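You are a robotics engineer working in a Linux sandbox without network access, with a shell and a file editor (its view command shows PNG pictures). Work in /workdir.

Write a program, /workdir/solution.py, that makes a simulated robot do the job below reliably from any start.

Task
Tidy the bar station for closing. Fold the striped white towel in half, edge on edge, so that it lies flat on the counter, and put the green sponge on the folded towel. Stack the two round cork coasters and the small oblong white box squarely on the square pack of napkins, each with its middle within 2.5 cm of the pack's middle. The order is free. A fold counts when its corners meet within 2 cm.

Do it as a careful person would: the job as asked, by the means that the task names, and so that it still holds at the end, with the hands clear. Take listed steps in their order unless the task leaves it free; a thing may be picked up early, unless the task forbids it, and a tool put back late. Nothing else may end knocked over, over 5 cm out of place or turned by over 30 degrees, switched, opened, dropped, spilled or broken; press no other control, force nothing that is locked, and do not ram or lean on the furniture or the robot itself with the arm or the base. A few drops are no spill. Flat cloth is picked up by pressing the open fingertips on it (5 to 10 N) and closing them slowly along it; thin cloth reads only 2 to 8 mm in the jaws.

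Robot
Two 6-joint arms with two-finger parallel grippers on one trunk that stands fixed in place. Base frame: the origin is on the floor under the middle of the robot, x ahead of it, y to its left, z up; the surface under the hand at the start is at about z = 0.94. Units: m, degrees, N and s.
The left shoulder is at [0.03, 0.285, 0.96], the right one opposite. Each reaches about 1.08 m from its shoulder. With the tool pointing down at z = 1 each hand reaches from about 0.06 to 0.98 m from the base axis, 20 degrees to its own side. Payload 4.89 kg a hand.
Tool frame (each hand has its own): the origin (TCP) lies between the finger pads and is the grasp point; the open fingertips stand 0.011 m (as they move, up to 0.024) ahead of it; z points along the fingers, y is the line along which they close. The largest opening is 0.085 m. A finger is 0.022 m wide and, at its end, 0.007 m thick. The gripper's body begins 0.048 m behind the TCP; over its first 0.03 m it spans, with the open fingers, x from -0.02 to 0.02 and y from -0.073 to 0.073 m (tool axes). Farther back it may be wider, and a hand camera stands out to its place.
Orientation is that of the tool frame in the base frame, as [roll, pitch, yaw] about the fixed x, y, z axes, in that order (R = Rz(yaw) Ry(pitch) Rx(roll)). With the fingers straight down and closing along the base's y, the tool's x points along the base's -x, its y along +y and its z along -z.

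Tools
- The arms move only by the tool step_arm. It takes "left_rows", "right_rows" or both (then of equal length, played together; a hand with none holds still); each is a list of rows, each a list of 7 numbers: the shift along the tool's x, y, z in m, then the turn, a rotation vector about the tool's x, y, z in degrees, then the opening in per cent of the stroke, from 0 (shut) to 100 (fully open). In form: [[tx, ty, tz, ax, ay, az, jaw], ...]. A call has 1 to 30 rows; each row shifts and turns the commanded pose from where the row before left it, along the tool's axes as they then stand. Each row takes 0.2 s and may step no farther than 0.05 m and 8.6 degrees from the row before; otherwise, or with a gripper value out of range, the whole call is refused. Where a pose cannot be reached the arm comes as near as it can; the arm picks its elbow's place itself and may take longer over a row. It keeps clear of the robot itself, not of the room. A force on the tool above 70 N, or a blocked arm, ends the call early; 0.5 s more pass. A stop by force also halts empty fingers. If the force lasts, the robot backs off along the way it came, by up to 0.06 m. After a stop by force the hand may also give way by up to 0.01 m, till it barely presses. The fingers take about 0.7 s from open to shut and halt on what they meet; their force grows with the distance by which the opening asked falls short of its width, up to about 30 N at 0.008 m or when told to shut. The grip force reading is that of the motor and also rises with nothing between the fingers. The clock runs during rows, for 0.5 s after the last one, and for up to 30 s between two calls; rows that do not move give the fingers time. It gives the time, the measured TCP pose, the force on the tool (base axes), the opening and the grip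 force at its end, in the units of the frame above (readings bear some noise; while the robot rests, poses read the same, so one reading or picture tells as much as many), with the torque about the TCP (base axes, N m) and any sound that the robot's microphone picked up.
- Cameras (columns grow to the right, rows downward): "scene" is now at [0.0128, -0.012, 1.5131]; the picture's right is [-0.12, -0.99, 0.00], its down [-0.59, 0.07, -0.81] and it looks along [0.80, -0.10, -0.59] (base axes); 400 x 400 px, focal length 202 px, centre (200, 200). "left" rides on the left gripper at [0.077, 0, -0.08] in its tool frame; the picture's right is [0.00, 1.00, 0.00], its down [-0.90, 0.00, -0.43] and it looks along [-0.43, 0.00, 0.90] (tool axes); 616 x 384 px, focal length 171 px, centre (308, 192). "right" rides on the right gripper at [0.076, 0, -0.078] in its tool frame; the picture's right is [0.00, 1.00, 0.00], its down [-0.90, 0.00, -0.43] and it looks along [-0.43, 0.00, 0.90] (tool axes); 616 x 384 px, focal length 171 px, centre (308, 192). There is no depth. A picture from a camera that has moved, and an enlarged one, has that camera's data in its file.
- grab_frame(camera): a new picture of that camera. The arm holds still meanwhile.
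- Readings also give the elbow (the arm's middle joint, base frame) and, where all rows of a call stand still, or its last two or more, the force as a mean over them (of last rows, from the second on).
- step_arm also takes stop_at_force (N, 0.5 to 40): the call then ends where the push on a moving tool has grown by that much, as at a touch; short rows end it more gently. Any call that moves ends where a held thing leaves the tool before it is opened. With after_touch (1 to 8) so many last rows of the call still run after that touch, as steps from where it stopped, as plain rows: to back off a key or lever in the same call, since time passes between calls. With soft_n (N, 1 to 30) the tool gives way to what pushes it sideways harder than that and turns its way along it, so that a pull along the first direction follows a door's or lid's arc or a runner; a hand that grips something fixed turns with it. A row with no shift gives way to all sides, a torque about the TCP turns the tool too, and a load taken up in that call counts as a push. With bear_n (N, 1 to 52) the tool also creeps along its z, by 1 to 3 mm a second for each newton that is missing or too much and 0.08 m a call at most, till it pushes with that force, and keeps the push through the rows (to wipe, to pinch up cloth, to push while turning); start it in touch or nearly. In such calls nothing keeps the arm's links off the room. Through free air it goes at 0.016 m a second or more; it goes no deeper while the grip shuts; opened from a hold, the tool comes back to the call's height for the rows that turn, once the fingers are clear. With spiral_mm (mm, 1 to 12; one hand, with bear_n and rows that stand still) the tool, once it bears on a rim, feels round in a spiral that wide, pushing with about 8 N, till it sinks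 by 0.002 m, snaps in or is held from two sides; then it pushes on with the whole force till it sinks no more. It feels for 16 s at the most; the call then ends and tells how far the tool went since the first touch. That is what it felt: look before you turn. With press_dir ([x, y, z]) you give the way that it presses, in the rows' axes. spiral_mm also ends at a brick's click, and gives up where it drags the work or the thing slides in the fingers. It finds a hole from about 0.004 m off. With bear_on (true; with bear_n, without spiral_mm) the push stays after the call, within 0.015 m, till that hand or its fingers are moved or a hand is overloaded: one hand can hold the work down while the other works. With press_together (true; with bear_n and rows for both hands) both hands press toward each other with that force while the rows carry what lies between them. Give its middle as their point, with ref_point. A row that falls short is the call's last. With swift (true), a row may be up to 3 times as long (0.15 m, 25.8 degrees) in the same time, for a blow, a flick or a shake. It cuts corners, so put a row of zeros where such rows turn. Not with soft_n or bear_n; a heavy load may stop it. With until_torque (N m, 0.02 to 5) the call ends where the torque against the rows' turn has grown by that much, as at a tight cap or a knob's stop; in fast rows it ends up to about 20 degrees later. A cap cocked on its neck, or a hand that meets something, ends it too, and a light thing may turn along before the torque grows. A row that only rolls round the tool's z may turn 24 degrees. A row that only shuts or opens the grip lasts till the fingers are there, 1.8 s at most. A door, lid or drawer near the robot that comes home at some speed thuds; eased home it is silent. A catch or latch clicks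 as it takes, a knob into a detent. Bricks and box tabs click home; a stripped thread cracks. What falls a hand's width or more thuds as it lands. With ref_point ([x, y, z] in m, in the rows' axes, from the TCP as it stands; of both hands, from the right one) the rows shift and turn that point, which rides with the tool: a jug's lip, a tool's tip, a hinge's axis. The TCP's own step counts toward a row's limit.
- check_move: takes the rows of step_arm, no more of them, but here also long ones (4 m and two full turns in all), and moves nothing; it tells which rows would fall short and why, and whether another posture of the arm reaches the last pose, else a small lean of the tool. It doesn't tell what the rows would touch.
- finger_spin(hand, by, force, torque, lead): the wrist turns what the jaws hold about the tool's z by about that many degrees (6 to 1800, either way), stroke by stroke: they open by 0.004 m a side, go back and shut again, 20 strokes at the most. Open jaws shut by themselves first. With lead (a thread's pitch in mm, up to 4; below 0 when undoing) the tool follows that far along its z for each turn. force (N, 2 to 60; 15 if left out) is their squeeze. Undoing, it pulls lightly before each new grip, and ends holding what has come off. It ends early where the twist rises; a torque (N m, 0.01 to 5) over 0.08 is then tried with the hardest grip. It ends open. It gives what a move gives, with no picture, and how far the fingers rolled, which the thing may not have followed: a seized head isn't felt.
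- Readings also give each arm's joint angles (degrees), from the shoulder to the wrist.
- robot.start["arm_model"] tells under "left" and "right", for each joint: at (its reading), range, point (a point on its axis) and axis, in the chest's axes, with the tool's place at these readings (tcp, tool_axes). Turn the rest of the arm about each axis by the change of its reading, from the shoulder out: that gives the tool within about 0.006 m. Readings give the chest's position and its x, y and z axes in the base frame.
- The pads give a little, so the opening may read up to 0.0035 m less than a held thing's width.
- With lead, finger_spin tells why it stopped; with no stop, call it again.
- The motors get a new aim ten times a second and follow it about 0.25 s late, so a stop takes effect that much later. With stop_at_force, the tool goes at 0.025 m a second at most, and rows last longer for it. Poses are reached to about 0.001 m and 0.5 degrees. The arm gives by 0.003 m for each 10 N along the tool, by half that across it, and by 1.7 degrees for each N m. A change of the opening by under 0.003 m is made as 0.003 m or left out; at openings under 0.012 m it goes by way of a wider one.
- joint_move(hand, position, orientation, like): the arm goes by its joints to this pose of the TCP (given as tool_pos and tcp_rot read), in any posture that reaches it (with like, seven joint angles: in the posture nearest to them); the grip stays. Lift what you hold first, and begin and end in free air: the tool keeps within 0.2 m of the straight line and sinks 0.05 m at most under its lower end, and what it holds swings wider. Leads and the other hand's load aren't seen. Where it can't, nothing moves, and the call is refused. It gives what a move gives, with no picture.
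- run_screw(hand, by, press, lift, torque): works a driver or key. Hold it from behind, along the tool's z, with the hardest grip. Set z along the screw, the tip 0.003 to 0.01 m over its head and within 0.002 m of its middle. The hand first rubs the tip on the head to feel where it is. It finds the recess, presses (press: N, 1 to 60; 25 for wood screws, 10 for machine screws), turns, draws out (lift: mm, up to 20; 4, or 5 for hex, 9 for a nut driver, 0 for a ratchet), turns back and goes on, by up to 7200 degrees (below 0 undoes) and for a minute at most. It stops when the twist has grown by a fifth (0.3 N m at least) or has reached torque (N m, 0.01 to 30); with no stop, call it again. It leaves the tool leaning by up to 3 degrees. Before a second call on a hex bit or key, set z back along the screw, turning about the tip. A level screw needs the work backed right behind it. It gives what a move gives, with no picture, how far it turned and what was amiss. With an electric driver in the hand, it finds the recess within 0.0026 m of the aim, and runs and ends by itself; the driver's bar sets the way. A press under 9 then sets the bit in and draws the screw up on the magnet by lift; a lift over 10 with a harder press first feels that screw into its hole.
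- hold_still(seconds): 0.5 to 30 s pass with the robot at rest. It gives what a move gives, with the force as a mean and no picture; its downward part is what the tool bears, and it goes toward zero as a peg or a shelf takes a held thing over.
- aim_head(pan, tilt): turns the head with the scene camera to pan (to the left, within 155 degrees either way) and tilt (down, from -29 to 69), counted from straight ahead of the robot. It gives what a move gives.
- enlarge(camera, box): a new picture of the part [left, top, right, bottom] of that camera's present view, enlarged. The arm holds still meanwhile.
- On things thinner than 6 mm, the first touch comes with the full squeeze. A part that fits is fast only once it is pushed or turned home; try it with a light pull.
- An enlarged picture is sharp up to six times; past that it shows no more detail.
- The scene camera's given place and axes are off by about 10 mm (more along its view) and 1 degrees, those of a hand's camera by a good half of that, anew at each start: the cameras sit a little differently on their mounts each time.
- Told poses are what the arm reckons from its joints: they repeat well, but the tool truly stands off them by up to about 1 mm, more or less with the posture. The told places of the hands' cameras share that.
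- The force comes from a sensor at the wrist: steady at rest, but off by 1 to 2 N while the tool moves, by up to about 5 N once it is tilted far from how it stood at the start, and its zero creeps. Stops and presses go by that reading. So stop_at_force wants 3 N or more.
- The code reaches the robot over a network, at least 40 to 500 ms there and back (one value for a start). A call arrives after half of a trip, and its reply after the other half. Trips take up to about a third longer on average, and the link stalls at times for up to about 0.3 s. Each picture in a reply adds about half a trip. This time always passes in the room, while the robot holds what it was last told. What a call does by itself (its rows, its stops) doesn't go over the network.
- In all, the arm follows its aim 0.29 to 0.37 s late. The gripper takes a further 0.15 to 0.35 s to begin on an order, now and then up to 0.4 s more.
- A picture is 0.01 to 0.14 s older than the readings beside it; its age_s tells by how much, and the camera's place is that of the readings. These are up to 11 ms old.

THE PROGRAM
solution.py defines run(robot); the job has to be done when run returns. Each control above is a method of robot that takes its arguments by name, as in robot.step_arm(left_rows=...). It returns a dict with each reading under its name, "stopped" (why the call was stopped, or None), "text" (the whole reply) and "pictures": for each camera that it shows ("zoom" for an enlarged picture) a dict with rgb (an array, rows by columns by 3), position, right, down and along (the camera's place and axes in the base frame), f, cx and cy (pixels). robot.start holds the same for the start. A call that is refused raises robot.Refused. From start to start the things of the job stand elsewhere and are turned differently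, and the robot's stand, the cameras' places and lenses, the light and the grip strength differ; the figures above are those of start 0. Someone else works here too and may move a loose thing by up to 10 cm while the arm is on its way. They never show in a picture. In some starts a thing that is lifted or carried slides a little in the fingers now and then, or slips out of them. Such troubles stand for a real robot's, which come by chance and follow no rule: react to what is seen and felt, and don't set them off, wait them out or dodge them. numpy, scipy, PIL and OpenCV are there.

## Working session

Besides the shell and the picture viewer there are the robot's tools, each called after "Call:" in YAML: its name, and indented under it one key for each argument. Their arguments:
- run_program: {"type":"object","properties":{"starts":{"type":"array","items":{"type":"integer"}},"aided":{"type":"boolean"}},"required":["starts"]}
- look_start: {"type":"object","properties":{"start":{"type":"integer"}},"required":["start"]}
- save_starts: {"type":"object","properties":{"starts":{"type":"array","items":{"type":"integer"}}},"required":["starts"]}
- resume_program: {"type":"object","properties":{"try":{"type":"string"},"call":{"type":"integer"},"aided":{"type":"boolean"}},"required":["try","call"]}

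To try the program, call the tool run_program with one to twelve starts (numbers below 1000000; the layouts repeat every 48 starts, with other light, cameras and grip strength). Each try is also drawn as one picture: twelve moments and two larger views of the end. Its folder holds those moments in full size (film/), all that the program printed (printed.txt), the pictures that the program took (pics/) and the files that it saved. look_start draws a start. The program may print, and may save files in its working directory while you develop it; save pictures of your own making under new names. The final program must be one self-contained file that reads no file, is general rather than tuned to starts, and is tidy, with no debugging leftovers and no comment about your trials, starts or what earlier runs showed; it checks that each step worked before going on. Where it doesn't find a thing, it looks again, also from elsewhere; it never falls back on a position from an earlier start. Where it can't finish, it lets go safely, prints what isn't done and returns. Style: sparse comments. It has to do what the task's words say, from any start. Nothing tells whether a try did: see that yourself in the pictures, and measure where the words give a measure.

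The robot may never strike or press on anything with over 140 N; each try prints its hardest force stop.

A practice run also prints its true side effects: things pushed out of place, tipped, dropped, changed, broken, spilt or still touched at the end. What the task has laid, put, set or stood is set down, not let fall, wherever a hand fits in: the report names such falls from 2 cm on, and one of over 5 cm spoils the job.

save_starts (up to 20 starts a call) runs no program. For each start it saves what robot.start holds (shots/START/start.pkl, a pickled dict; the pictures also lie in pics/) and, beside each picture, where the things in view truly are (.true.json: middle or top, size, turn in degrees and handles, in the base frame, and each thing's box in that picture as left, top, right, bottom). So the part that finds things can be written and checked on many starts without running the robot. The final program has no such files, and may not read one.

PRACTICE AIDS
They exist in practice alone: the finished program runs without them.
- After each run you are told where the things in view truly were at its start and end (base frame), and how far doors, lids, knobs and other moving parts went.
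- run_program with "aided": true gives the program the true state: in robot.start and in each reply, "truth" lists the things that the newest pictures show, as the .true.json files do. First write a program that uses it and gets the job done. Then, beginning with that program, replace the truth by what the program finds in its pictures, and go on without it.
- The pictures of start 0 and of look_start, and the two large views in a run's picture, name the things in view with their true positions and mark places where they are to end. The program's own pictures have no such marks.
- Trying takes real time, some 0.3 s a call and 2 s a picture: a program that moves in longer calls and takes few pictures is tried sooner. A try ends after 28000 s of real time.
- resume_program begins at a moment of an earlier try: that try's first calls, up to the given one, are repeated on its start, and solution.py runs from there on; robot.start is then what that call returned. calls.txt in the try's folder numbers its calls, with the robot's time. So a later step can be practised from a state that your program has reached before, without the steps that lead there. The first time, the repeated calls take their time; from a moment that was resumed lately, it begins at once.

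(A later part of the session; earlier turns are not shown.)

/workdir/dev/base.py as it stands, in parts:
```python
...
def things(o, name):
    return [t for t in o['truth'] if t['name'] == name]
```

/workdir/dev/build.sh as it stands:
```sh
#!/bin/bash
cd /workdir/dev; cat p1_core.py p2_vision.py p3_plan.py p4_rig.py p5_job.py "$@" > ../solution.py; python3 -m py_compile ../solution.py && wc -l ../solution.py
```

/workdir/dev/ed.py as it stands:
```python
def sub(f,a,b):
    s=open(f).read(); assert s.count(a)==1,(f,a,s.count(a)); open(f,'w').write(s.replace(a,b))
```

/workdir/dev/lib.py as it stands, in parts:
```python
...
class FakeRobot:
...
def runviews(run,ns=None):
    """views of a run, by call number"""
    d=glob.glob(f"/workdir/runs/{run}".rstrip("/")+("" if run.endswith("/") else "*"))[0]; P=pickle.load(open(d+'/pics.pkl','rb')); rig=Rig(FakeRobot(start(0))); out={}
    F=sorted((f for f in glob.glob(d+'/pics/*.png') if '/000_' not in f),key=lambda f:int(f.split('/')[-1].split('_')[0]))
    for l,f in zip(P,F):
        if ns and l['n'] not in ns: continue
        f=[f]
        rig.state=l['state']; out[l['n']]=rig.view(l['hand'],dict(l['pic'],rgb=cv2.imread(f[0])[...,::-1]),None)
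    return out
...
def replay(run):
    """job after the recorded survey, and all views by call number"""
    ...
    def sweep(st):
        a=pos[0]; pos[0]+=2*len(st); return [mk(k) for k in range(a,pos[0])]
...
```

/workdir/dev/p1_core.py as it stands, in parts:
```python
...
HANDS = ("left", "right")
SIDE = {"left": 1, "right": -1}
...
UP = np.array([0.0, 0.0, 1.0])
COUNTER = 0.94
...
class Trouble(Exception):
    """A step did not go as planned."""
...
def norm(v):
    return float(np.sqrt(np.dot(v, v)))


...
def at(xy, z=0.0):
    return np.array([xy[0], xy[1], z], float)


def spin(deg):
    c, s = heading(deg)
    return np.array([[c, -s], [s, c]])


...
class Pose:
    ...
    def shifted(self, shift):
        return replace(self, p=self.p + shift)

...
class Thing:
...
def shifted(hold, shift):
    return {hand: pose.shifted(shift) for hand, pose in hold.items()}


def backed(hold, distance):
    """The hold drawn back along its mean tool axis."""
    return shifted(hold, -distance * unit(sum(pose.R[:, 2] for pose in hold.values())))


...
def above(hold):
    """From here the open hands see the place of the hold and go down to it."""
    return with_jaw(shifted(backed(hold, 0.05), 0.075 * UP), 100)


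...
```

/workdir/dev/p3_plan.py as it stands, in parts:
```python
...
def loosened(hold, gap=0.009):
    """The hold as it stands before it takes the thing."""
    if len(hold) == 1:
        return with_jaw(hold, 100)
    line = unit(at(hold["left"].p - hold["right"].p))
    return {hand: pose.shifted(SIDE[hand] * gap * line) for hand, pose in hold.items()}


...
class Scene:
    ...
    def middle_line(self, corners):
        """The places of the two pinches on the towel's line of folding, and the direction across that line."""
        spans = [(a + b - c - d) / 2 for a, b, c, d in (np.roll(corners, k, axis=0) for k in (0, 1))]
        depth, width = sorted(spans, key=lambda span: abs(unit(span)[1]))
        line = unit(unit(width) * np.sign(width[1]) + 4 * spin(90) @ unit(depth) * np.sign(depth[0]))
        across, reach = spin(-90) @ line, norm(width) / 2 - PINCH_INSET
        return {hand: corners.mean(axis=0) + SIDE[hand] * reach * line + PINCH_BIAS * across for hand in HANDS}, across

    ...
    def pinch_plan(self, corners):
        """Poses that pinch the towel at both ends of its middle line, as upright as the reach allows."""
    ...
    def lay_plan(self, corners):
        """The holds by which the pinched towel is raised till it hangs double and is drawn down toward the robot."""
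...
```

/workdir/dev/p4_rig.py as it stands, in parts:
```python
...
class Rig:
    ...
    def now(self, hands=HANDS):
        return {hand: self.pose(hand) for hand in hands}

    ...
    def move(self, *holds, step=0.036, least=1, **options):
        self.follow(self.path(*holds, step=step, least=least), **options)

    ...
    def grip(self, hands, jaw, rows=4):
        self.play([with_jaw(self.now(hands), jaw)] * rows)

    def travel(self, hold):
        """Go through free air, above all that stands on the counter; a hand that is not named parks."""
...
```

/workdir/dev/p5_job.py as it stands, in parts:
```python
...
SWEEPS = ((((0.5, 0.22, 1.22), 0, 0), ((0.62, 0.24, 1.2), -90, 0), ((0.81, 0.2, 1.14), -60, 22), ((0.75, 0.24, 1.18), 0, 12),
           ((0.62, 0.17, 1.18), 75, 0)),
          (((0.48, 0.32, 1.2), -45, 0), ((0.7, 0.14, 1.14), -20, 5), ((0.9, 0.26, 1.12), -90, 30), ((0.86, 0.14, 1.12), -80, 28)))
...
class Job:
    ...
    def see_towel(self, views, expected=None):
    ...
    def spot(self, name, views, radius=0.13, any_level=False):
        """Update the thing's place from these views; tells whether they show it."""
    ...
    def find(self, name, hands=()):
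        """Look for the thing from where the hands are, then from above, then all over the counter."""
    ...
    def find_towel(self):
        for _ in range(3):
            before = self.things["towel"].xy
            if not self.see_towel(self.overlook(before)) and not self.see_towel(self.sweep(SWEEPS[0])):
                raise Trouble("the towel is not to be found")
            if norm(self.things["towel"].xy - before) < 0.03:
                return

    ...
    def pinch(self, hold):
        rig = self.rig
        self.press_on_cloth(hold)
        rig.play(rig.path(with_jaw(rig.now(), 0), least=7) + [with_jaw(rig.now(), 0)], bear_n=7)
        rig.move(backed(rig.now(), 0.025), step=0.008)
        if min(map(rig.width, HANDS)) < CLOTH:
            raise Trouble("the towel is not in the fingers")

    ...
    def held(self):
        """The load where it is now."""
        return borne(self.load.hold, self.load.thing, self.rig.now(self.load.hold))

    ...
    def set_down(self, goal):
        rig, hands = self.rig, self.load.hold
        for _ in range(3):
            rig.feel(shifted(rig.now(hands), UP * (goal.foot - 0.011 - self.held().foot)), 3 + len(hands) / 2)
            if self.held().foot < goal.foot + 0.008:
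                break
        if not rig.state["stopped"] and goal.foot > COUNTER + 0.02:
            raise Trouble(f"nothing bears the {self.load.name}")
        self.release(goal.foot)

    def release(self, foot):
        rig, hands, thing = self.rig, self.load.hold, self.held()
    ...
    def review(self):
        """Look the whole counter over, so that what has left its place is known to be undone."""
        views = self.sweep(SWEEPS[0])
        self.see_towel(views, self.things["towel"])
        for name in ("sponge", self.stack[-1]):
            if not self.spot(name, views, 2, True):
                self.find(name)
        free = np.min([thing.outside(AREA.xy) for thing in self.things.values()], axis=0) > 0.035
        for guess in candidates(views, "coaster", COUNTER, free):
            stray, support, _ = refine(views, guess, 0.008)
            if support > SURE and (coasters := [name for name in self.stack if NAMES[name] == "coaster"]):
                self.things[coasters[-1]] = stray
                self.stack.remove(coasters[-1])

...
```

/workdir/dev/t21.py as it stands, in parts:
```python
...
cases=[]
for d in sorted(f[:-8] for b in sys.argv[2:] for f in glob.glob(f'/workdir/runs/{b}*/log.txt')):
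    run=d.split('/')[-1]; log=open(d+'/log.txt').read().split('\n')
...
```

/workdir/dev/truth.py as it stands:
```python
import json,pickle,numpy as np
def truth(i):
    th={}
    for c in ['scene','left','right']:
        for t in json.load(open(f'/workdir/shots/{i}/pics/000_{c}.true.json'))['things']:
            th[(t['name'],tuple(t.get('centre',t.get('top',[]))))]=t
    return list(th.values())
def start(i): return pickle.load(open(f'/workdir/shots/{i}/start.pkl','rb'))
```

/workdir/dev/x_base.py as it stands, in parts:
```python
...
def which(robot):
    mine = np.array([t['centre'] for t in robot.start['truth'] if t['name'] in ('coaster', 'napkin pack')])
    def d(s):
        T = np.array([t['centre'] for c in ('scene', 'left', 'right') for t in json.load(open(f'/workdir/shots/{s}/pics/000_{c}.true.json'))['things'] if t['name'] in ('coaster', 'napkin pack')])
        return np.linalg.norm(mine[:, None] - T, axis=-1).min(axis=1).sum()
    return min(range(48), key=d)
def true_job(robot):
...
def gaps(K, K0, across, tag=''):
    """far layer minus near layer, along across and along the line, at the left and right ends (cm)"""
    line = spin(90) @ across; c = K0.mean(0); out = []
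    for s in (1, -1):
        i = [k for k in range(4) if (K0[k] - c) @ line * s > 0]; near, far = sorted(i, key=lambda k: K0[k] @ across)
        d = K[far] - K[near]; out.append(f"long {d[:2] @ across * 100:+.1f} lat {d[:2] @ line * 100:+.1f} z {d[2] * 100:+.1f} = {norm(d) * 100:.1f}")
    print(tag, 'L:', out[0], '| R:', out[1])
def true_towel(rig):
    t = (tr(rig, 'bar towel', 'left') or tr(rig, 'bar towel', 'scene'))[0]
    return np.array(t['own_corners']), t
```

View /workdir/m1.png

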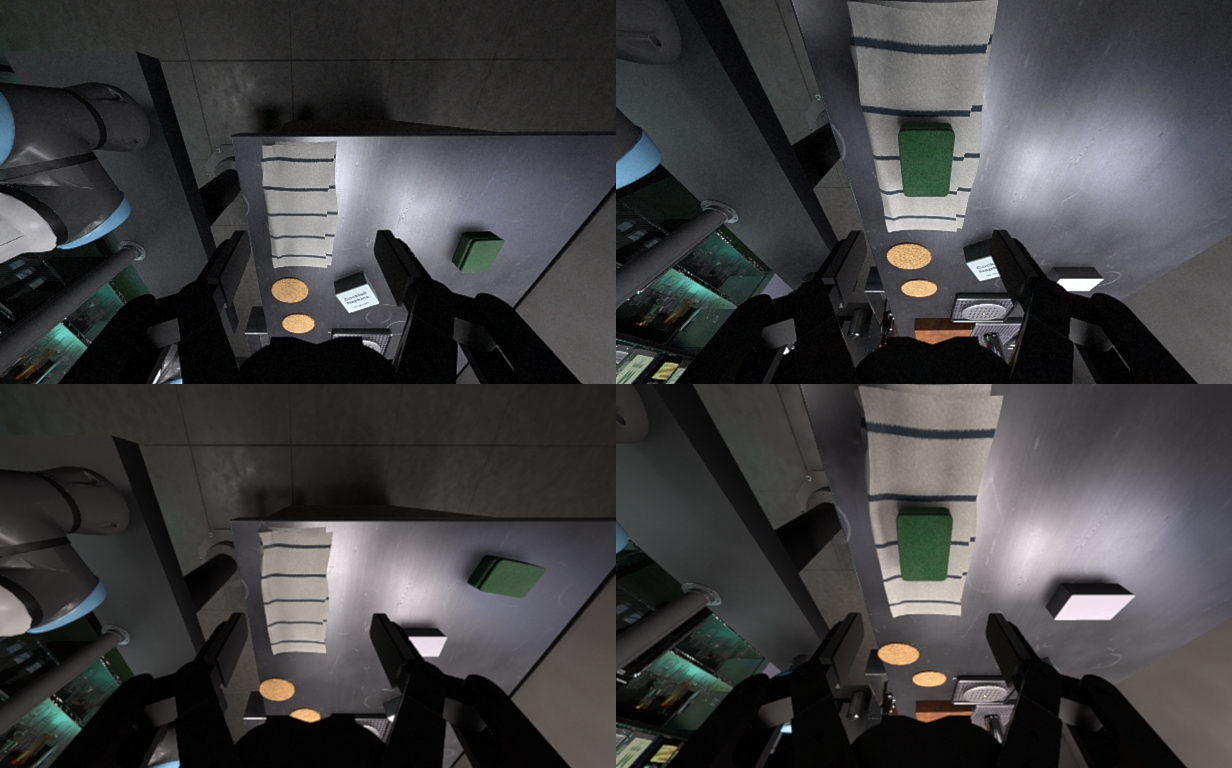

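```bash
cd /workdir/dev; cat x_base.py; echo ------; cat x5.py; echo -----; cat x6.py | head -60
```

```text
# ======== experiment helpers
import pickle, time
np.set_printoptions(precision=3, suppress=True, linewidth=200)
class Wrap:
    def __init__(s, r):
        s.r = r; s.Refused = r.Refused
        s.start = dict(pickle.load(open('/workdir/shots/0/start.pkl', 'rb')), **r.start)
    def __getattr__(s, n): return getattr(s.r, n)
def mkrig(robot):
    rig = Rig(Wrap(robot))
    for h in HANDS: rig.jaw[h] = min(100, 100 * rig.width(h) / STROKE) if rig.width(h) > 0.01 else 0
    return rig
def tr(rig, name, cam='left'):
    o = rig.robot.grab_frame(camera=cam)
    return [t for t in o['truth'] if t['name'] == name]
def tw(rig, tag, cam='left'):
    t = tr(rig, 'bar towel', cam) or tr(rig, 'bar towel', 'scene')
    K = np.array(t[0]['own_corners'])
    d = np.linalg.norm(K[:, None] - K, axis=-1) + np.eye(4)
    print(tag, f"t={rig.state['time']:.0f}", K.tolist(), t[0]['top_z'], 'gap', np.round(np.sort(d.min(axis=1))[[0, 3]] * 100, 1), [round(rig.width(h) * 1000, 1) for h in HANDS])
    return K
def st(rig, tag, hands=HANDS):
    o = rig.state
    print(tag, f"t={o['time']:.1f}", *[f"{h[0]}{np.array(o[h+'_tool_pos'])} F{np.array(o[h+'_force'])} w{o[h+'_grip_width']*1000:.1f}" for h in hands], (o['stopped'] or '')[:80])
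import json
def which(robot):
    mine = np.array([t['centre'] for t in robot.start['truth'] if t['name'] in ('coaster', 'napkin pack')])
    def d(s):
        T = np.array([t['centre'] for c in ('scene', 'left', 'right') for t in json.load(open(f'/workdir/shots/{s}/pics/000_{c}.true.json'))['things'] if t['name'] in ('coaster', 'napkin pack')])
        return np.linalg.norm(mine[:, None] - T, axis=-1).min(axis=1).sum()
    return min(range(48), key=d)
def true_job(robot):
    job = Job(robot); T = robot.start['truth']; names = iter(('first coaster', 'second coaster')); seen = set()
    for t in T:
        k = {'coaster': 'coaster', 'napkin pack': 'pack', 'cocktail pick box': 'box', 'sponge': 'sponge'}.get(t['name'])
        if k and tuple(t['centre']) not in seen:
            seen.add(tuple(t['centre']))
            if k == 'sponge':
                c = np.array(t['corners'])[:, :2]; yaw = bearing(max(c[1] - c[0], c[2] - c[1], key=norm))
            else: yaw = t['yaw'] + (90 if k == 'box' else 0)
            job.things[next(names) if k == 'coaster' else k] = Thing(k, np.array(t['centre'][:2]), yaw)
        if t['name'] == 'bar towel':
            job.corners = np.array(t['own_corners'])[:, :2]
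            centre, size, yaw = cv2.minAreaRect(job.corners.astype(np.float32))
            job.things['towel'] = Thing('towel', np.array(centre), yaw, size=(*size, 0.006))
    job.scene = Scene(job.rig.arms, job.things, np.pad(np.zeros(np.subtract(AREA.xy.shape[:2], 2), bool), 1, constant_values=True))
    return job
def gaps(K, K0, across, tag=''):
    """far layer minus near layer, along across and along the line, at the left and right ends (cm)"""
    line = spin(90) @ across; c = K0.mean(0); out = []
    for s in (1, -1):
        i = [k for k in range(4) if (K0[k] - c) @ line * s > 0]; near, far = sorted(i, key=lambda k: K0[k] @ across)
        d = K[far] - K[near]; out.append(f"long {d[:2] @ across * 100:+.1f} lat {d[:2] @ line * 100:+.1f} z {d[2] * 100:+.1f} = {norm(d) * 100:.1f}")
    print(tag, 'L:', out[0], '| R:', out[1])
def true_towel(rig):
    t = (tr(rig, 'bar towel', 'left') or tr(rig, 'bar towel', 'scene'))[0]
    return np.array(t['own_corners']), t
------
def run(robot):
    global PINCH_BIAS, PINCH_JAW
    s = which(robot)
    PINCH_JAW, PINCH_BIAS = dict(zip((1,2,3,4,5,6,7,8,9,11,12,13), [(j, b / 1000) for j, b in [*itertools.product((38, 42), (-3.5, -1.5, 0.5, 2.5, 5.5)), (45, -2), (45, 2)]]))[s]
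    job = true_job(robot); rig = job.rig; K0 = job.corners
    hold = job.scene.pinch_plan(K0); way = job.scene.lay_plan(K0); across = job.scene.middle_line(K0)[1]
    rig.travel(backed(hold, HOVER)); job.pinch(hold)
    follow = rig.follow; n = [0]
    def f(*a, **k):
        follow(*a, **k); n[0] += 1
        if n[0] == 1:
            gaps(true_towel(rig)[0], K0, across, f'jaw {PINCH_JAW} {PINCH_BIAS:.4f} hang w {[rig.width(h) for h in HANDS]}')
            rig.look()
    rig.follow = f
    job.lay(way); job.overlook(job.things['towel'].xy)
    K, t = true_towel(rig); gaps(K, K0, across, f"END top {t['top_z']}")
-----
def run(robot):
    rig = Rig(robot); rig.travel({}); f = open('check.txt', 'w')
    part = [0, 1, 2, 3].index(which(robot))
    for i, n, L in pickle.load(open('/workdir/dev/holds.pkl', 'rb'))[part::4]:
        L = [{h: Pose(*p) for h, p in H.items()} for H in L]
        hover = with_jaw(shifted(backed(L[0], 0.05), 0.075 * UP), 100)
        hover = {h: rig.within({h: p})[h] for h, p in hover.items()}
        P = rig.path(hover); P = [P[len(P) * k // 4] for k in (1, 2, 3)] + [hover, backed(L[0], 0.05)] + L
        rows = {}
        for h in P[0]:
            Q = [rig.pose(h)] + [H[h] for H in P]
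            rows[h + '_rows'] = np.array([[*(a.R.T @ (b.p - a.p)), *rotation_vector(a.R.T @ b.R), np.clip(b.jaw, 0, 100)] for a, b in zip(Q, Q[1:])]).tolist()
        t = time.time()
        try: o = robot.check_move(**rows)
        except robot.Refused as e: o = {'text': 'REFUSED ' + str(e)}
        print(i, n, f'{time.time()-t:.1f}s', [(h, p.p.round(3).tolist(), np.hstack(yaw_and_lean(p.R)).round().tolist()) for h, p in L[0].items()], '::', o['text'].replace('\n', ' '), list(o), file=f, flush=True)
```

```bash
cd /workdir/dev; cat > x7.py <<'E'
def run(robot):
    s = which(robot); variant = {1:'A',2:'A',3:'A',4:'B',5:'B',6:'B',7:'C',8:'C',9:'C',11:'D',12:'D',13:'D'}[s]
    job = true_job(robot); rig = job.rig; K0 = job.corners
    hold = job.scene.pinch_plan(K0); way = job.scene.lay_plan(K0); across = job.scene.middle_line(K0)[1]; line = spin(90) @ across
    def rep(tag):
        K, t = true_towel(rig); gaps(K, K0, across, f"{variant} {tag} top {t['top_z']} open {t['lies_open']}")
    rig.travel(above(hold)); job.pinch(hold)
    rig.move(way[0], step=0.015); rig.move(*way[1:], step=0.015)
    if variant == 'D':
        rig.move(shifted(way[-1], at(-0.008 * across, -0.007)), step=0.004)
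    rig.grip(HANDS, 30)
    if variant in 'BD':
        low = {h: p.shifted(UP * (COUNTER + 0.005 - p.lowest)) for h, p in rig.now().items()}
        rig.move(low, shifted(low, at(-0.035 * across)), step=0.006)
    rig.move(backed(rig.now(), 0.06), step=0.015); rep('laid')
    robot.enlarge(camera='left', box=[154, 0, 462, 192])
    if variant == 'A':
        for inward in (0, 0.035, 0.065):
            pat = {h: p.shifted(at(-SIDE[h] * inward * line, -0.008)) for h, p in way[-1].items()}
            rig.move(shifted(pat, 0.035 * UP)); rig.move(pat, step=0.01); rig.move(shifted(pat, 0.035 * UP)); rep(f'pat {inward}')
    if variant == 'C':
        pat = {h: p.shifted(at(-SIDE[h] * 0.065 * line, -0.007)) for h, p in way[-1].items()}
        end = {h: p.shifted(at(SIDE[h] * 0.02 * line, -0.007)) for h, p in way[-1].items()}
        rig.move(shifted(pat, 0.035 * UP)); rig.move(pat, end, step=0.01); rig.move(shifted(end, 0.05 * UP)); rep('ironed')
    robot.enlarge(camera='left', box=[154, 0, 462, 192])
E
./build.sh x_base.py x7.py
```

```text
1499 ../solution.py
```

Call:
run_program:
  starts: [1,2,3,4,5,6,7,8,9,11,12,13]
  aided: true

```text
start 1: the program ran to its end; ended at 44 s after 26 calls; force stops 0; side effects: none; picture: runs/029_start1/film.png
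truly, at the start (base frame, m): bar towel middle [0.594, 0.232, 0.941], its own corners [[0.739, 0.074, 0.941], [0.742, 0.375, 0.941], [0.458, 0.383, 0.941], [0.456, 0.082, 0.943]], 100% lying open; mixing counter top [0.81, -0.6, 0.94], turned 90.0 degrees; coaster middle [0.489, -0.07, 0.943], turned 16.0 degrees; napkin pack middle [0.867, -0.147, 0.96], turned 131.0 degrees; coaster middle [0.568, -0.216, 0.943], turned -56.0 degrees; cocktail pick box middle [0.833, 0.128, 0.955], turned 90.0 degrees; sponge middle [0.952, 0.298, 0.956]; rinser plate middle [0.745, -0.288, 0.963], slid to -0.0 (shut 0.0, open 0.006)
truly, at the end (base frame, m): bar towel middle [0.554, 0.232, 0.942], its own corners [[0.62, 0.074, 0.943], [0.629, 0.375, 0.943], [0.627, 0.379, 0.941], [0.614, 0.077, 0.941]], 51% lying open; coaster middle [0.489, -0.07, 0.943], turned 16.0 degrees; coaster middle [0.568, -0.216, 0.943], turned -56.0 degrees; cocktail pick box middle [0.833, 0.128, 0.955], turned 90.0 degrees; sponge middle [0.952, 0.298, 0.956]
truly, parts that move: rinser plate slides from 0 (shut) to 6 (open) mm: -0 at the start, -0 to -0 on the way, -0 at the end
A laid top 0.956 open 0.51 L: long +0.2 lat -0.3 z +0.2 = 0.4 | R: long +0.7 lat -0.4 z +0.2 = 0.8
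A pat 0 top 0.956 open 0.51 L: long +0.2 lat -0.3 z +0.2 = 0.4 | R: long +0.7 lat -0.4 z +0.2 = 0.8
A pat 0.035 top 0.956 open 0.51 L: long +0.2 lat -0.3 z +0.2 = 0.4 | R: long +0.7 lat -0.4 z +0.2 = 0.8
A pat 0.065 top 0.956 open 0.51 L: long +0.2 lat -0.4 z +0.2 = 0.5 | R: long +0.6 lat -0.3 z +0.2 = 0.7

start 2: the program ran to its end; ended at 43 s after 26 calls; force stops 0; side effects: none; picture: runs/029_start2/film.png
truly, at the start (base frame, m): bar towel middle [0.544, 0.232, 0.941], its own corners [[0.689, 0.074, 0.941], [0.692, 0.375, 0.941], [0.408, 0.383, 0.941], [0.406, 0.082, 0.943]], 100% lying open; coaster middle [0.462, 0.007, 0.943], turned 69.0 degrees; napkin pack middle [0.92, 0.036, 0.96], turned 97.0 degrees; coaster middle [0.531, -0.155, 0.943], turned 85.0 degrees; cocktail pick box middle [0.807, 0.155, 0.955], turned 90.0 degrees; sponge middle [0.949, 0.305, 0.956]
truly, at the end (base frame, m): bar towel middle [0.503, 0.232, 0.942], its own corners [[0.569, 0.072, 0.943], [0.582, 0.374, 0.942], [0.571, 0.381, 0.941], [0.563, 0.079, 0.941]], 51% lying open; coaster middle [0.462, 0.007, 0.943], turned 69.0 degrees; napkin pack middle [0.92, 0.036, 0.96], turned 97.0 degrees; coaster middle [0.531, -0.155, 0.943], turned 85.0 degrees; cocktail pick box middle [0.807, 0.155, 0.955], turned 90.0 degrees; sponge middle [0.949, 0.305, 0.956]
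truly, parts that move: rinser plate slides from 0 (shut) to 6 (open) mm: -0 at the start, -0 to -0 on the way, -0 at the end
A laid top 0.956 open 0.51 L: long +1.1 lat -0.7 z +0.1 = 1.3 | R: long +0.5 lat -0.7 z +0.2 = 0.9
A pat 0 top 0.956 open 0.51 L: long +1.2 lat -0.7 z +0.1 = 1.4 | R: long +0.6 lat -0.7 z +0.2 = 0.9
A pat 0.035 top 0.956 open 0.51 L: long +1.1 lat -0.7 z +0.1 = 1.3 | R: long +0.6 lat -0.7 z +0.2 = 0.9
A pat 0.065 top 0.955 open 0.51 L: long +1.1 lat -0.7 z +0.1 = 1.3 | R: long +0.6 lat -0.7 z +0.2 = 0.9

start 3: the program ran to its end; ended at 42 s after 26 calls; force stops 0; side effects: none; picture: runs/029_start3/film.png
truly, at the start (base frame, m): bar towel middle [0.544, 0.132, 0.941], its own corners [[0.69, -0.026, 0.941], [0.692, 0.275, 0.941], [0.408, 0.283, 0.941], [0.406, -0.018, 0.943]], 100% lying open; coaster middle [0.594, -0.196, 0.943], turned -92.0 degrees; napkin pack middle [0.731, -0.099, 0.96], turned 138.0 degrees; coaster middle [0.542, -0.389, 0.943], turned 117.0 degrees; cocktail pick box middle [1.012, -0.031, 0.955], turned 90.0 degrees; sponge middle [0.78, 0.108, 0.956]; rinser plate middle [0.695, -0.388, 0.963], slid to -0.0 (shut 0.0, open 0.006); ice block middle [0.64, -0.608, 1.01], turned 85.0 degrees
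truly, at the end (base frame, m): bar towel middle [0.503, 0.131, 0.942], its own corners [[0.569, -0.027, 0.943], [0.579, 0.275, 0.943], [0.575, 0.278, 0.941], [0.562, -0.023, 0.941]], 51% lying open; coaster middle [0.594, -0.196, 0.943], turned -92.0 degrees; napkin pack middle [0.731, -0.099, 0.96], turned 138.0 degrees; coaster middle [0.542, -0.389, 0.943], turned 117.0 degrees; cocktail pick box middle [1.012, -0.031, 0.955], turned 90.0 degrees; sponge middle [0.78, 0.108, 0.956]
truly, parts that move: rinser plate slides from 0 (shut) to 6 (open) mm: -0 at the start, -0 to -0 on the way, -0 at the end
A laid top 0.96 open 0.51 L: long +0.3 lat -0.3 z +0.2 = 0.5 | R: long +0.7 lat -0.3 z +0.2 = 0.8
A pat 0 top 0.956 open 0.51 L: long +0.4 lat -0.4 z +0.2 = 0.6 | R: long +0.7 lat -0.3 z +0.2 = 0.8
A pat 0.035 top 0.956 open 0.51 L: long +0.4 lat -0.3 z +0.2 = 0.5 | R: long +0.7 lat -0.4 z +0.2 = 0.8
A pat 0.065 top 0.956 open 0.51 L: long +0.4 lat -0.3 z +0.2 = 0.5 | R: long +0.7 lat -0.4 z +0.2 = 0.8

start 4: the program ran to its end; ended at 46 s after 15 calls; force stops 0; side effects: none; picture: runs/029_start4/film.png
truly, at the start (base frame, m): bar towel middle [0.544, 0.181, 0.941], its own corners [[0.69, 0.023, 0.941], [0.692, 0.325, 0.941], [0.408, 0.333, 0.941], [0.406, 0.032, 0.943]], 100% lying open; coaster middle [0.576, -0.159, 0.943], turned 167.0 degrees; napkin pack middle [0.906, -0.043, 0.96], turned 166.0 degrees; coaster middle [0.527, -0.321, 0.943], turned -154.0 degrees; cocktail pick box middle [0.782, 0.014, 0.955], turned 90.0 degrees; sponge middle [0.89, 0.263, 0.956]; rinser plate middle [0.695, -0.338, 0.963], slid to -0.0 (shut 0.0, open 0.006); ice block middle [0.64, -0.558, 1.01], turned 85.0 degrees; small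 shaker tin middle [0.775, -0.575, 1.183], turned 90.0 degrees
truly, at the end (base frame, m): bar towel middle [0.509, 0.184, 0.942], its own corners [[0.58, 0.027, 0.943], [0.577, 0.329, 0.943], [0.575, 0.336, 0.941], [0.581, 0.034, 0.941]], 53% lying open; coaster middle [0.576, -0.159, 0.943], turned 167.0 degrees; napkin pack middle [0.906, -0.043, 0.96], turned 166.0 degrees; coaster middle [0.527, -0.321, 0.943], turned -154.0 degrees; cocktail pick box middle [0.782, 0.014, 0.955], turned 90.0 degrees; sponge middle [0.89, 0.263, 0.956]
truly, parts that move: rinser plate slides from 0 (shut) to 6 (open) mm: -0 at the start, -0 to -0 on the way, -0 at the end
B laid top 0.959 open 0.53 L: long +0.2 lat -0.7 z +0.2 = 0.8 | R: long -0.1 lat -0.7 z +0.2 = 0.7

start 5: the program ran to its end; ended at 36 s after 15 calls; force stops 0; side effects: none; picture: runs/029_start5/film.png
truly, at the start (base frame, m): bar towel middle [0.544, 0.231, 0.941], its own corners [[0.69, 0.073, 0.941], [0.692, 0.375, 0.941], [0.408, 0.383, 0.941], [0.406, 0.082, 0.943]], 100% lying open; mixing counter top [0.76, -0.6, 0.94], turned 90.0 degrees; coaster middle [0.442, -0.037, 0.943], turned 159.0 degrees; napkin pack middle [0.738, -0.127, 0.96], turned -166.0 degrees; coaster middle [0.542, -0.199, 0.943], turned 67.0 degrees; cocktail pick box middle [1.021, -0.06, 0.955], turned 90.0 degrees; sponge middle [0.99, 0.157, 0.956]; rinser plate middle [0.695, -0.288, 0.963], slid to -0.0 (shut 0.0, open 0.006); ice block middle [0.64, -0.508, 1.01], turned 85.0 degrees; small shaker tin middle [0.775, -0.525, 1.183], turned 90.0 degrees
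truly, at the end (base frame, m): bar towel middle [0.506, 0.235, 0.942], its own corners [[0.571, 0.076, 0.942], [0.573, 0.378, 0.943], [0.574, 0.389, 0.941], [0.581, 0.088, 0.941]], 54% lying open; coaster middle [0.442, -0.037, 0.943], turned 159.0 degrees; coaster middle [0.542, -0.199, 0.943], turned 67.0 degrees; cocktail pick box middle [1.021, -0.06, 0.955], turned 90.0 degrees; sponge middle [0.99, 0.157, 0.956]
truly, parts that move: rinser plate slides from 0 (shut) to 6 (open) mm: -0 at the start, -0 to -0 on the way, -0 at the end
B laid top 0.954 open 0.54 L: long -0.1 lat -1.1 z +0.2 = 1.1 | R: long -1.0 lat -1.2 z +0.1 = 1.6

start 6: the program ran to its end; ended at 37 s after 15 calls; force stops 0; side effects: none; picture: runs/029_start6/film.png
truly, at the start (base frame, m): bar towel middle [0.594, 0.231, 0.941], its own corners [[0.74, 0.073, 0.941], [0.742, 0.375, 0.941], [0.458, 0.383, 0.941], [0.456, 0.082, 0.943]], 100% lying open; coaster middle [0.506, -0.147, 0.943], turned 108.0 degrees; napkin pack middle [0.864, 0.106, 0.96], turned -106.0 degrees; coaster middle [0.598, -0.309, 0.943], turned 142.0 degrees; cocktail pick box middle [0.975, 0.006, 0.955], turned 90.0 degrees; sponge middle [0.933, 0.3, 0.956]; rinser plate middle [0.745, -0.288, 0.963], slid to -0.0 (shut 0.0, open 0.006); ice block middle [0.69, -0.508, 1.01], turned 85.0 degrees; cutting board middle [0.629, -0.584, 0.96], turned 92.0 degrees; small shaker tin middle [0.825, -0.525, 1.183], turned 90.0 degrees
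truly, at the end (base frame, m): bar towel middle [0.556, 0.235, 0.942], its own corners [[0.629, 0.081, 0.943], [0.617, 0.383, 0.943], [0.621, 0.388, 0.941], [0.631, 0.086, 0.941]], 53% lying open; coaster middle [0.506, -0.147, 0.943], turned 108.0 degrees; napkin pack middle [0.864, 0.106, 0.96], turned -106.0 degrees; coaster middle [0.598, -0.309, 0.943], turned 142.0 degrees; cocktail pick box middle [0.975, 0.006, 0.955], turned 90.0 degrees; sponge middle [0.933, 0.3, 0.956]
truly, parts that move: rinser plate slides from 0 (shut) to 6 (open) mm: -0 at the start, -0 to -0 on the way, -0 at the end
B laid top 0.955 open 0.53 L: long -0.4 lat -0.5 z +0.2 = 0.7 | R: long -0.2 lat -0.5 z +0.2 = 0.6

start 7: the program ran to its end; ended at 43 s after 18 calls; force stops 0; side effects: none; picture: runs/029_start7/film.png
truly, at the start (base frame, m): bar towel middle [0.544, 0.181, 0.941], its own corners [[0.69, 0.023, 0.941], [0.692, 0.325, 0.941], [0.408, 0.333, 0.941], [0.406, 0.032, 0.943]], 100% lying open; coaster middle [0.451, -0.095, 0.943], turned -73.0 degrees; napkin pack middle [0.605, -0.051, 0.96], turned 14.0 degrees; coaster middle [0.493, -0.275, 0.943], turned 129.0 degrees; cocktail pick box middle [0.921, -0.164, 0.955], turned 90.0 degrees; sponge middle [1.0, 0.097, 0.956]; rinser plate middle [0.695, -0.338, 0.963], slid to -0.0 (shut 0.0, open 0.006); ice block middle [0.64, -0.558, 1.01], turned 85.0 degrees; small shaker tin middle [0.775, -0.575, 1.183], turned 90.0 degrees
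truly, at the end (base frame, m): bar towel middle [0.49, 0.152, 0.942], its own corners [[0.559, -0.005, 0.942], [0.559, 0.297, 0.943], [0.556, 0.306, 0.941], [0.563, 0.004, 0.941]], 53% lying open; coaster middle [0.451, -0.095, 0.943], turned -73.0 degrees; napkin pack middle [0.605, -0.051, 0.96], turned 14.0 degrees; coaster middle [0.493, -0.275, 0.943], turned 129.0 degrees; cocktail pick box middle [0.921, -0.164, 0.955], turned 90.0 degrees; sponge middle [1.0, 0.097, 0.956]
truly, parts that move: rinser plate slides from 0 (shut) to 6 (open) mm: -0 at the start, -0 to -0 on the way, -0 at the end
C laid top 0.956 open 0.53 L: long +0.3 lat -0.8 z +0.2 = 0.9 | R: long -0.2 lat -0.7 z +0.2 = 0.8
C ironed top 0.958 open 0.53 L: long +0.3 lat -0.9 z +0.2 = 1.0 | R: long -0.4 lat -0.9 z +0.1 = 1.0

start 8: the program ran to its end; ended at 41 s after 18 calls; force stops 0; side effects: none; picture: runs/029_start8/film.png
truly, at the start (base frame, m): bar towel middle [0.544, 0.231, 0.941], its own corners [[0.69, 0.073, 0.941], [0.692, 0.375, 0.941], [0.408, 0.383, 0.941], [0.406, 0.082, 0.943]], 100% lying open; mixing counter top [0.76, -0.6, 0.94], turned 90.0 degrees; coaster middle [0.451, -0.182, 0.943], turned 4.0 degrees; napkin pack middle [0.513, -0.023, 0.96], turned 25.0 degrees; coaster middle [0.505, -0.319, 0.943], turned -36.0 degrees; cocktail pick box middle [0.937, 0.033, 0.955], turned 90.0 degrees; sponge middle [0.865, 0.231, 0.956]; rinser plate middle [0.695, -0.288, 0.963], slid to -0.0 (shut 0.0, open 0.006); ice block middle [0.64, -0.508, 1.01], turned 85.0 degrees; small shaker tin middle [0.775, -0.525, 1.183], turned 90.0 degrees; shaker tin middle [0.775, -0.525, 1.05], turned 90.0 degrees
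truly, at the end (base frame, m): bar towel middle [0.5, 0.209, 0.942], its own corners [[0.568, 0.052, 0.943], [0.574, 0.354, 0.943], [0.569, 0.358, 0.941], [0.56, 0.056, 0.941]], 50% lying open; coaster middle [0.451, -0.182, 0.943], turned 4.0 degrees; napkin pack middle [0.513, -0.023, 0.96], turned 25.0 degrees; coaster middle [0.505, -0.319, 0.943], turned -36.0 degrees; cocktail pick box middle [0.937, 0.033, 0.955], turned 90.0 degrees; sponge middle [0.865, 0.231, 0.956]
truly, parts that move: rinser plate slides from 0 (shut) to 6 (open) mm: -0 at the start, -0 to -0 on the way, -0 at the end
C laid top 0.956 open 0.5 L: long +0.6 lat -0.3 z +0.2 = 0.7 | R: long +0.7 lat -0.4 z +0.2 = 0.8
C ironed top 0.955 open 0.5 L: long +0.5 lat -0.4 z +0.2 = 0.7 | R: long +0.8 lat -0.4 z +0.2 = 0.9

start 9: the program ran to its end; ended at 37 s after 18 calls; force stops 0; side effects: none; picture: runs/029_start9/film.png
truly, at the start (base frame, m): bar towel middle [0.544, 0.231, 0.941], its own corners [[0.69, 0.073, 0.941], [0.692, 0.375, 0.941], [0.408, 0.383, 0.941], [0.406, 0.082, 0.943]], 100% lying open; coaster middle [0.462, -0.138, 0.943], turned -49.0 degrees; napkin pack middle [0.655, -0.015, 0.96], turned 163.0 degrees; coaster middle [0.437, -0.311, 0.943], turned 161.0 degrees; cocktail pick box middle [1.014, 0.13, 0.955], turned 90.0 degrees; sponge middle [0.878, 0.259, 0.956]; rinser plate middle [0.695, -0.288, 0.963], slid to -0.0 (shut 0.0, open 0.006); ice block middle [0.64, -0.508, 1.01], turned 85.0 degrees; small shaker tin middle [0.775, -0.525, 1.183], turned 90.0 degrees; shaker tin middle [0.775, -0.525, 1.05], turned 90.0 degrees; cutting board middle [0.579, -0.584, 0.96], turned 92.0 degrees
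truly, at the end (base frame, m): bar towel middle [0.489, 0.284, 0.941], its own corners [[0.538, 0.118, 0.942], [0.581, 0.414, 0.933], [0.57, 0.413, 0.919], [0.534, 0.127, 0.941]], 49% lying open; coaster middle [0.462, -0.138, 0.943], turned -49.0 degrees; napkin pack middle [0.655, -0.015, 0.96], turned 163.0 degrees; coaster middle [0.437, -0.311, 0.943], turned 161.0 degrees; cocktail pick box middle [1.014, 0.13, 0.955], turned 90.0 degrees; sponge middle [0.878, 0.259, 0.956]
truly, parts that move: rinser plate slides from 0 (shut) to 6 (open) mm: -0 at the start, -0 to -0 on the way, -0 at the end
C laid top 0.967 open 0.5 L: long +1.3 lat -0.9 z +0.1 = 1.6 | R: long +0.4 lat -0.8 z +0.1 = 0.9
C ironed top 0.957 open 0.49 L: long +1.1 lat +0.1 z +1.4 = 1.8 | R: long +0.4 lat -0.9 z +0.1 = 1.0

start 11: the program ran to its end; ended at 49 s after 16 calls; force stops 0; side effects: none; picture: runs/029_start11/film.png
truly, at the start (base frame, m): bar towel middle [0.594, 0.231, 0.941], its own corners [[0.74, 0.073, 0.941], [0.742, 0.375, 0.941], [0.458, 0.383, 0.941], [0.456, 0.082, 0.943]], 100% lying open; mixing counter top [0.81, -0.6, 0.94], turned 90.0 degrees; coaster middle [0.571, -0.101, 0.943], turned -53.0 degrees; napkin pack middle [0.706, -0.007, 0.96], turned -169.0 degrees; coaster middle [0.53, -0.259, 0.943], turned 136.0 degrees; cocktail pick box middle [1.053, 0.183, 0.955], turned 90.0 degrees; sponge middle [0.857, 0.233, 0.956]; rinser plate middle [0.745, -0.288, 0.963], slid to -0.0 (shut 0.0, open 0.006); ice block middle [0.69, -0.508, 1.01], turned 85.0 degrees
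truly, at the end (base frame, m): bar towel middle [0.552, 0.235, 0.942], its own corners [[0.621, 0.08, 0.943], [0.616, 0.382, 0.943], [0.623, 0.385, 0.941], [0.623, 0.083, 0.941]], 53% lying open; coaster middle [0.571, -0.101, 0.943], turned -53.0 degrees; napkin pack middle [0.706, -0.007, 0.96], turned -169.0 degrees; coaster middle [0.53, -0.259, 0.943], turned 136.0 degrees; cocktail pick box middle [1.053, 0.183, 0.955], turned 90.0 degrees; sponge middle [0.857, 0.233, 0.956]
truly, parts that move: rinser plate slides from 0 (shut) to 6 (open) mm: -0 at the start, -0 to -0 on the way, -0 at the end
D laid top 0.956 open 0.53 L: long -0.7 lat -0.3 z +0.2 = 0.8 | R: long -0.2 lat -0.3 z +0.2 = 0.4

start 12: the program ran to its end; ended at 43 s after 16 calls; force stops 0; side effects: none; picture: runs/029_start12/film.png
truly, at the start (base frame, m): bar towel middle [0.544, 0.281, 0.941], its own corners [[0.69, 0.123, 0.941], [0.692, 0.425, 0.941], [0.408, 0.433, 0.941], [0.406, 0.132, 0.943]], 100% lying open; coaster middle [0.553, -0.047, 0.943], turned 4.0 degrees; napkin pack middle [0.825, -0.102, 0.96], turned 29.0 degrees; coaster middle [0.456, -0.201, 0.943], turned 144.0 degrees; cocktail pick box middle [0.833, 0.063, 0.955], turned 90.0 degrees; sponge middle [0.993, 0.404, 0.956]; rinser plate middle [0.695, -0.238, 0.963], slid to -0.0 (shut 0.0, open 0.006); ice block middle [0.64, -0.458, 1.01], turned 85.0 degrees
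truly, at the end (base frame, m): bar towel middle [0.505, 0.283, 0.942], its own corners [[0.57, 0.125, 0.943], [0.577, 0.427, 0.943], [0.575, 0.434, 0.941], [0.574, 0.132, 0.941]], 53% lying open; coaster middle [0.553, -0.047, 0.943], turned 4.0 degrees; napkin pack middle [0.825, -0.102, 0.96], turned 29.0 degrees; coaster middle [0.456, -0.201, 0.943], turned 144.0 degrees; cocktail pick box middle [0.833, 0.063, 0.955], turned 90.0 degrees; sponge middle [0.993, 0.404, 0.956]
truly, parts that move: rinser plate slides from 0 (shut) to 6 (open) mm: -0 at the start, -0 to -0 on the way, -0 at the end
D laid top 0.956 open 0.53 L: long +0.2 lat -0.7 z +0.2 = 0.8 | R: long -0.4 lat -0.7 z +0.2 = 0.8

start 13: the program ran to its end; ended at 46 s after 16 calls; force stops 0; side effects: none; picture: runs/029_start13/film.png
truly, at the start (base frame, m): bar towel middle [0.594, 0.281, 0.941], its own corners [[0.74, 0.123, 0.941], [0.742, 0.425, 0.941], [0.458, 0.433, 0.941], [0.456, 0.132, 0.943]], 100% lying open; mixing counter top [0.81, -0.55, 0.94], turned 90.0 degrees; coaster middle [0.636, -0.051, 0.943], turned 82.0 degrees; napkin pack middle [0.914, -0.029, 0.96], turned -19.0 degrees; coaster middle [0.553, -0.256, 0.943], turned 136.0 degrees; cocktail pick box middle [0.838, 0.093, 0.955], turned 90.0 degrees; sponge middle [0.898, 0.292, 0.956]; rinser plate middle [0.745, -0.238, 0.963], slid to -0.0 (shut 0.0, open 0.006); ice block middle [0.69, -0.458, 1.01], turned 85.0 degrees; small shaker tin middle [0.825, -0.475, 1.183], turned 90.0 degrees
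truly, at the end (base frame, m): bar towel middle [0.556, 0.281, 0.942], its own corners [[0.619, 0.124, 0.943], [0.625, 0.426, 0.943], [0.634, 0.428, 0.941], [0.622, 0.127, 0.941]], 54% lying open; coaster middle [0.636, -0.051, 0.943], turned 82.0 degrees; napkin pack middle [0.914, -0.029, 0.96], turned -19.0 degrees; coaster middle [0.553, -0.256, 0.943], turned 136.0 degrees; cocktail pick box middle [0.838, 0.093, 0.955], turned 90.0 degrees; sponge middle [0.898, 0.292, 0.956]
truly, parts that move: rinser plate slides from 0 (shut) to 6 (open) mm: -0 at the start, -0 to -0 on the way, -0 at the end
D laid top 0.956 open 0.54 L: long -0.9 lat -0.2 z +0.2 = 0.9 | R: long -0.3 lat -0.3 z +0.2 = 0.5
```

```bash
cd /workdir/dev; python3 - <<'E'
from ed import sub
sub('p5_job.py','''        rig.move(backed(rig.now(), 0.06), step=0.015)

''','''        rig.move(backed(rig.now(), 0.045), step=0.015)
        self.pat(shifted(way[-1], -0.007 * UP))

    def pat(self, ends):
        """Pat the fold down with shut fingers, at its ends and nearer its middle."""
        self.rig.grip(HANDS, 0)
        for hold in (ends, loosened(ends, -0.055)):
            self.rig.move(shifted(hold, 0.035 * UP), hold, hold, shifted(hold, 0.035 * UP), step=0.012)

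''')
sub('p5_job.py','''        views = self.sweep(SWEEPS[0])
        self.see_towel(views, self.things["towel"])
        for name in ("sponge", self.stack[-1]):
            if not self.spot(name, views, 2, True):
                self.find(name)
''','''        views, sponge = self.sweep(SWEEPS[0]), self.things["sponge"]
        for name in ("sponge", self.stack[-1]):
            if not self.spot(name, views, 2, True):
                self.find(name)
        if norm(self.things["sponge"].xy - sponge.xy) > 0.02:
            self.find_towel()
''')
sub('p5_job.py','''            raise Trouble(f"nothing bears the {self.load.name}")
''','''            raise Trouble(f"nothing bears the {self.load.name}")
        if self.held().foot > goal.foot + 0.02:
            raise Trouble(f"something is in the way of the {self.load.name}")
''')
E
cat > t27.py <<'E'
"""collect the pictures taken just before setting a load on the stack"""
from lib import *
import sys
cases=[]
for d in sorted(f[:-8] for b in ('027','028') for f in glob.glob(f'/workdir/runs/{b}*/log.txt')):
    run=d.split('/')[-1]; P=pickle.load(open(d+'/pics.pkl','rb')); job,V=replay(run+'/'); pack=None
    for l in P:
        if 'load' in l:
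            mk=lambda t:Thing(**{k:t[k] for k in ('kind','xy','yaw','foot')})
            load,top=mk(l['load']),mk(l['top'])
            if top.kind=='pack': pack=top
            views=[V[l['n']-1],V[l['n']]]
            for v in views: v.rgb=v.rgb.astype('u1')
            cases.append((run,views,load,top,pack))
    print(run,len(job.things),end='; ',flush=True)
pickle.dump(cases,open('stack.pkl','wb'))
E
python3 t27.py
```

```text
027_start1 6; 027_start24 6; 028_start10 6; 028_start17 6; 028_start18 6; 028_start19 6; 028_start20 6; 028_start21 6; 028_start22 6; 028_start26 6; 028_start27 6; 028_start28 6; 028_start29 6; 028_start44 6; 
```

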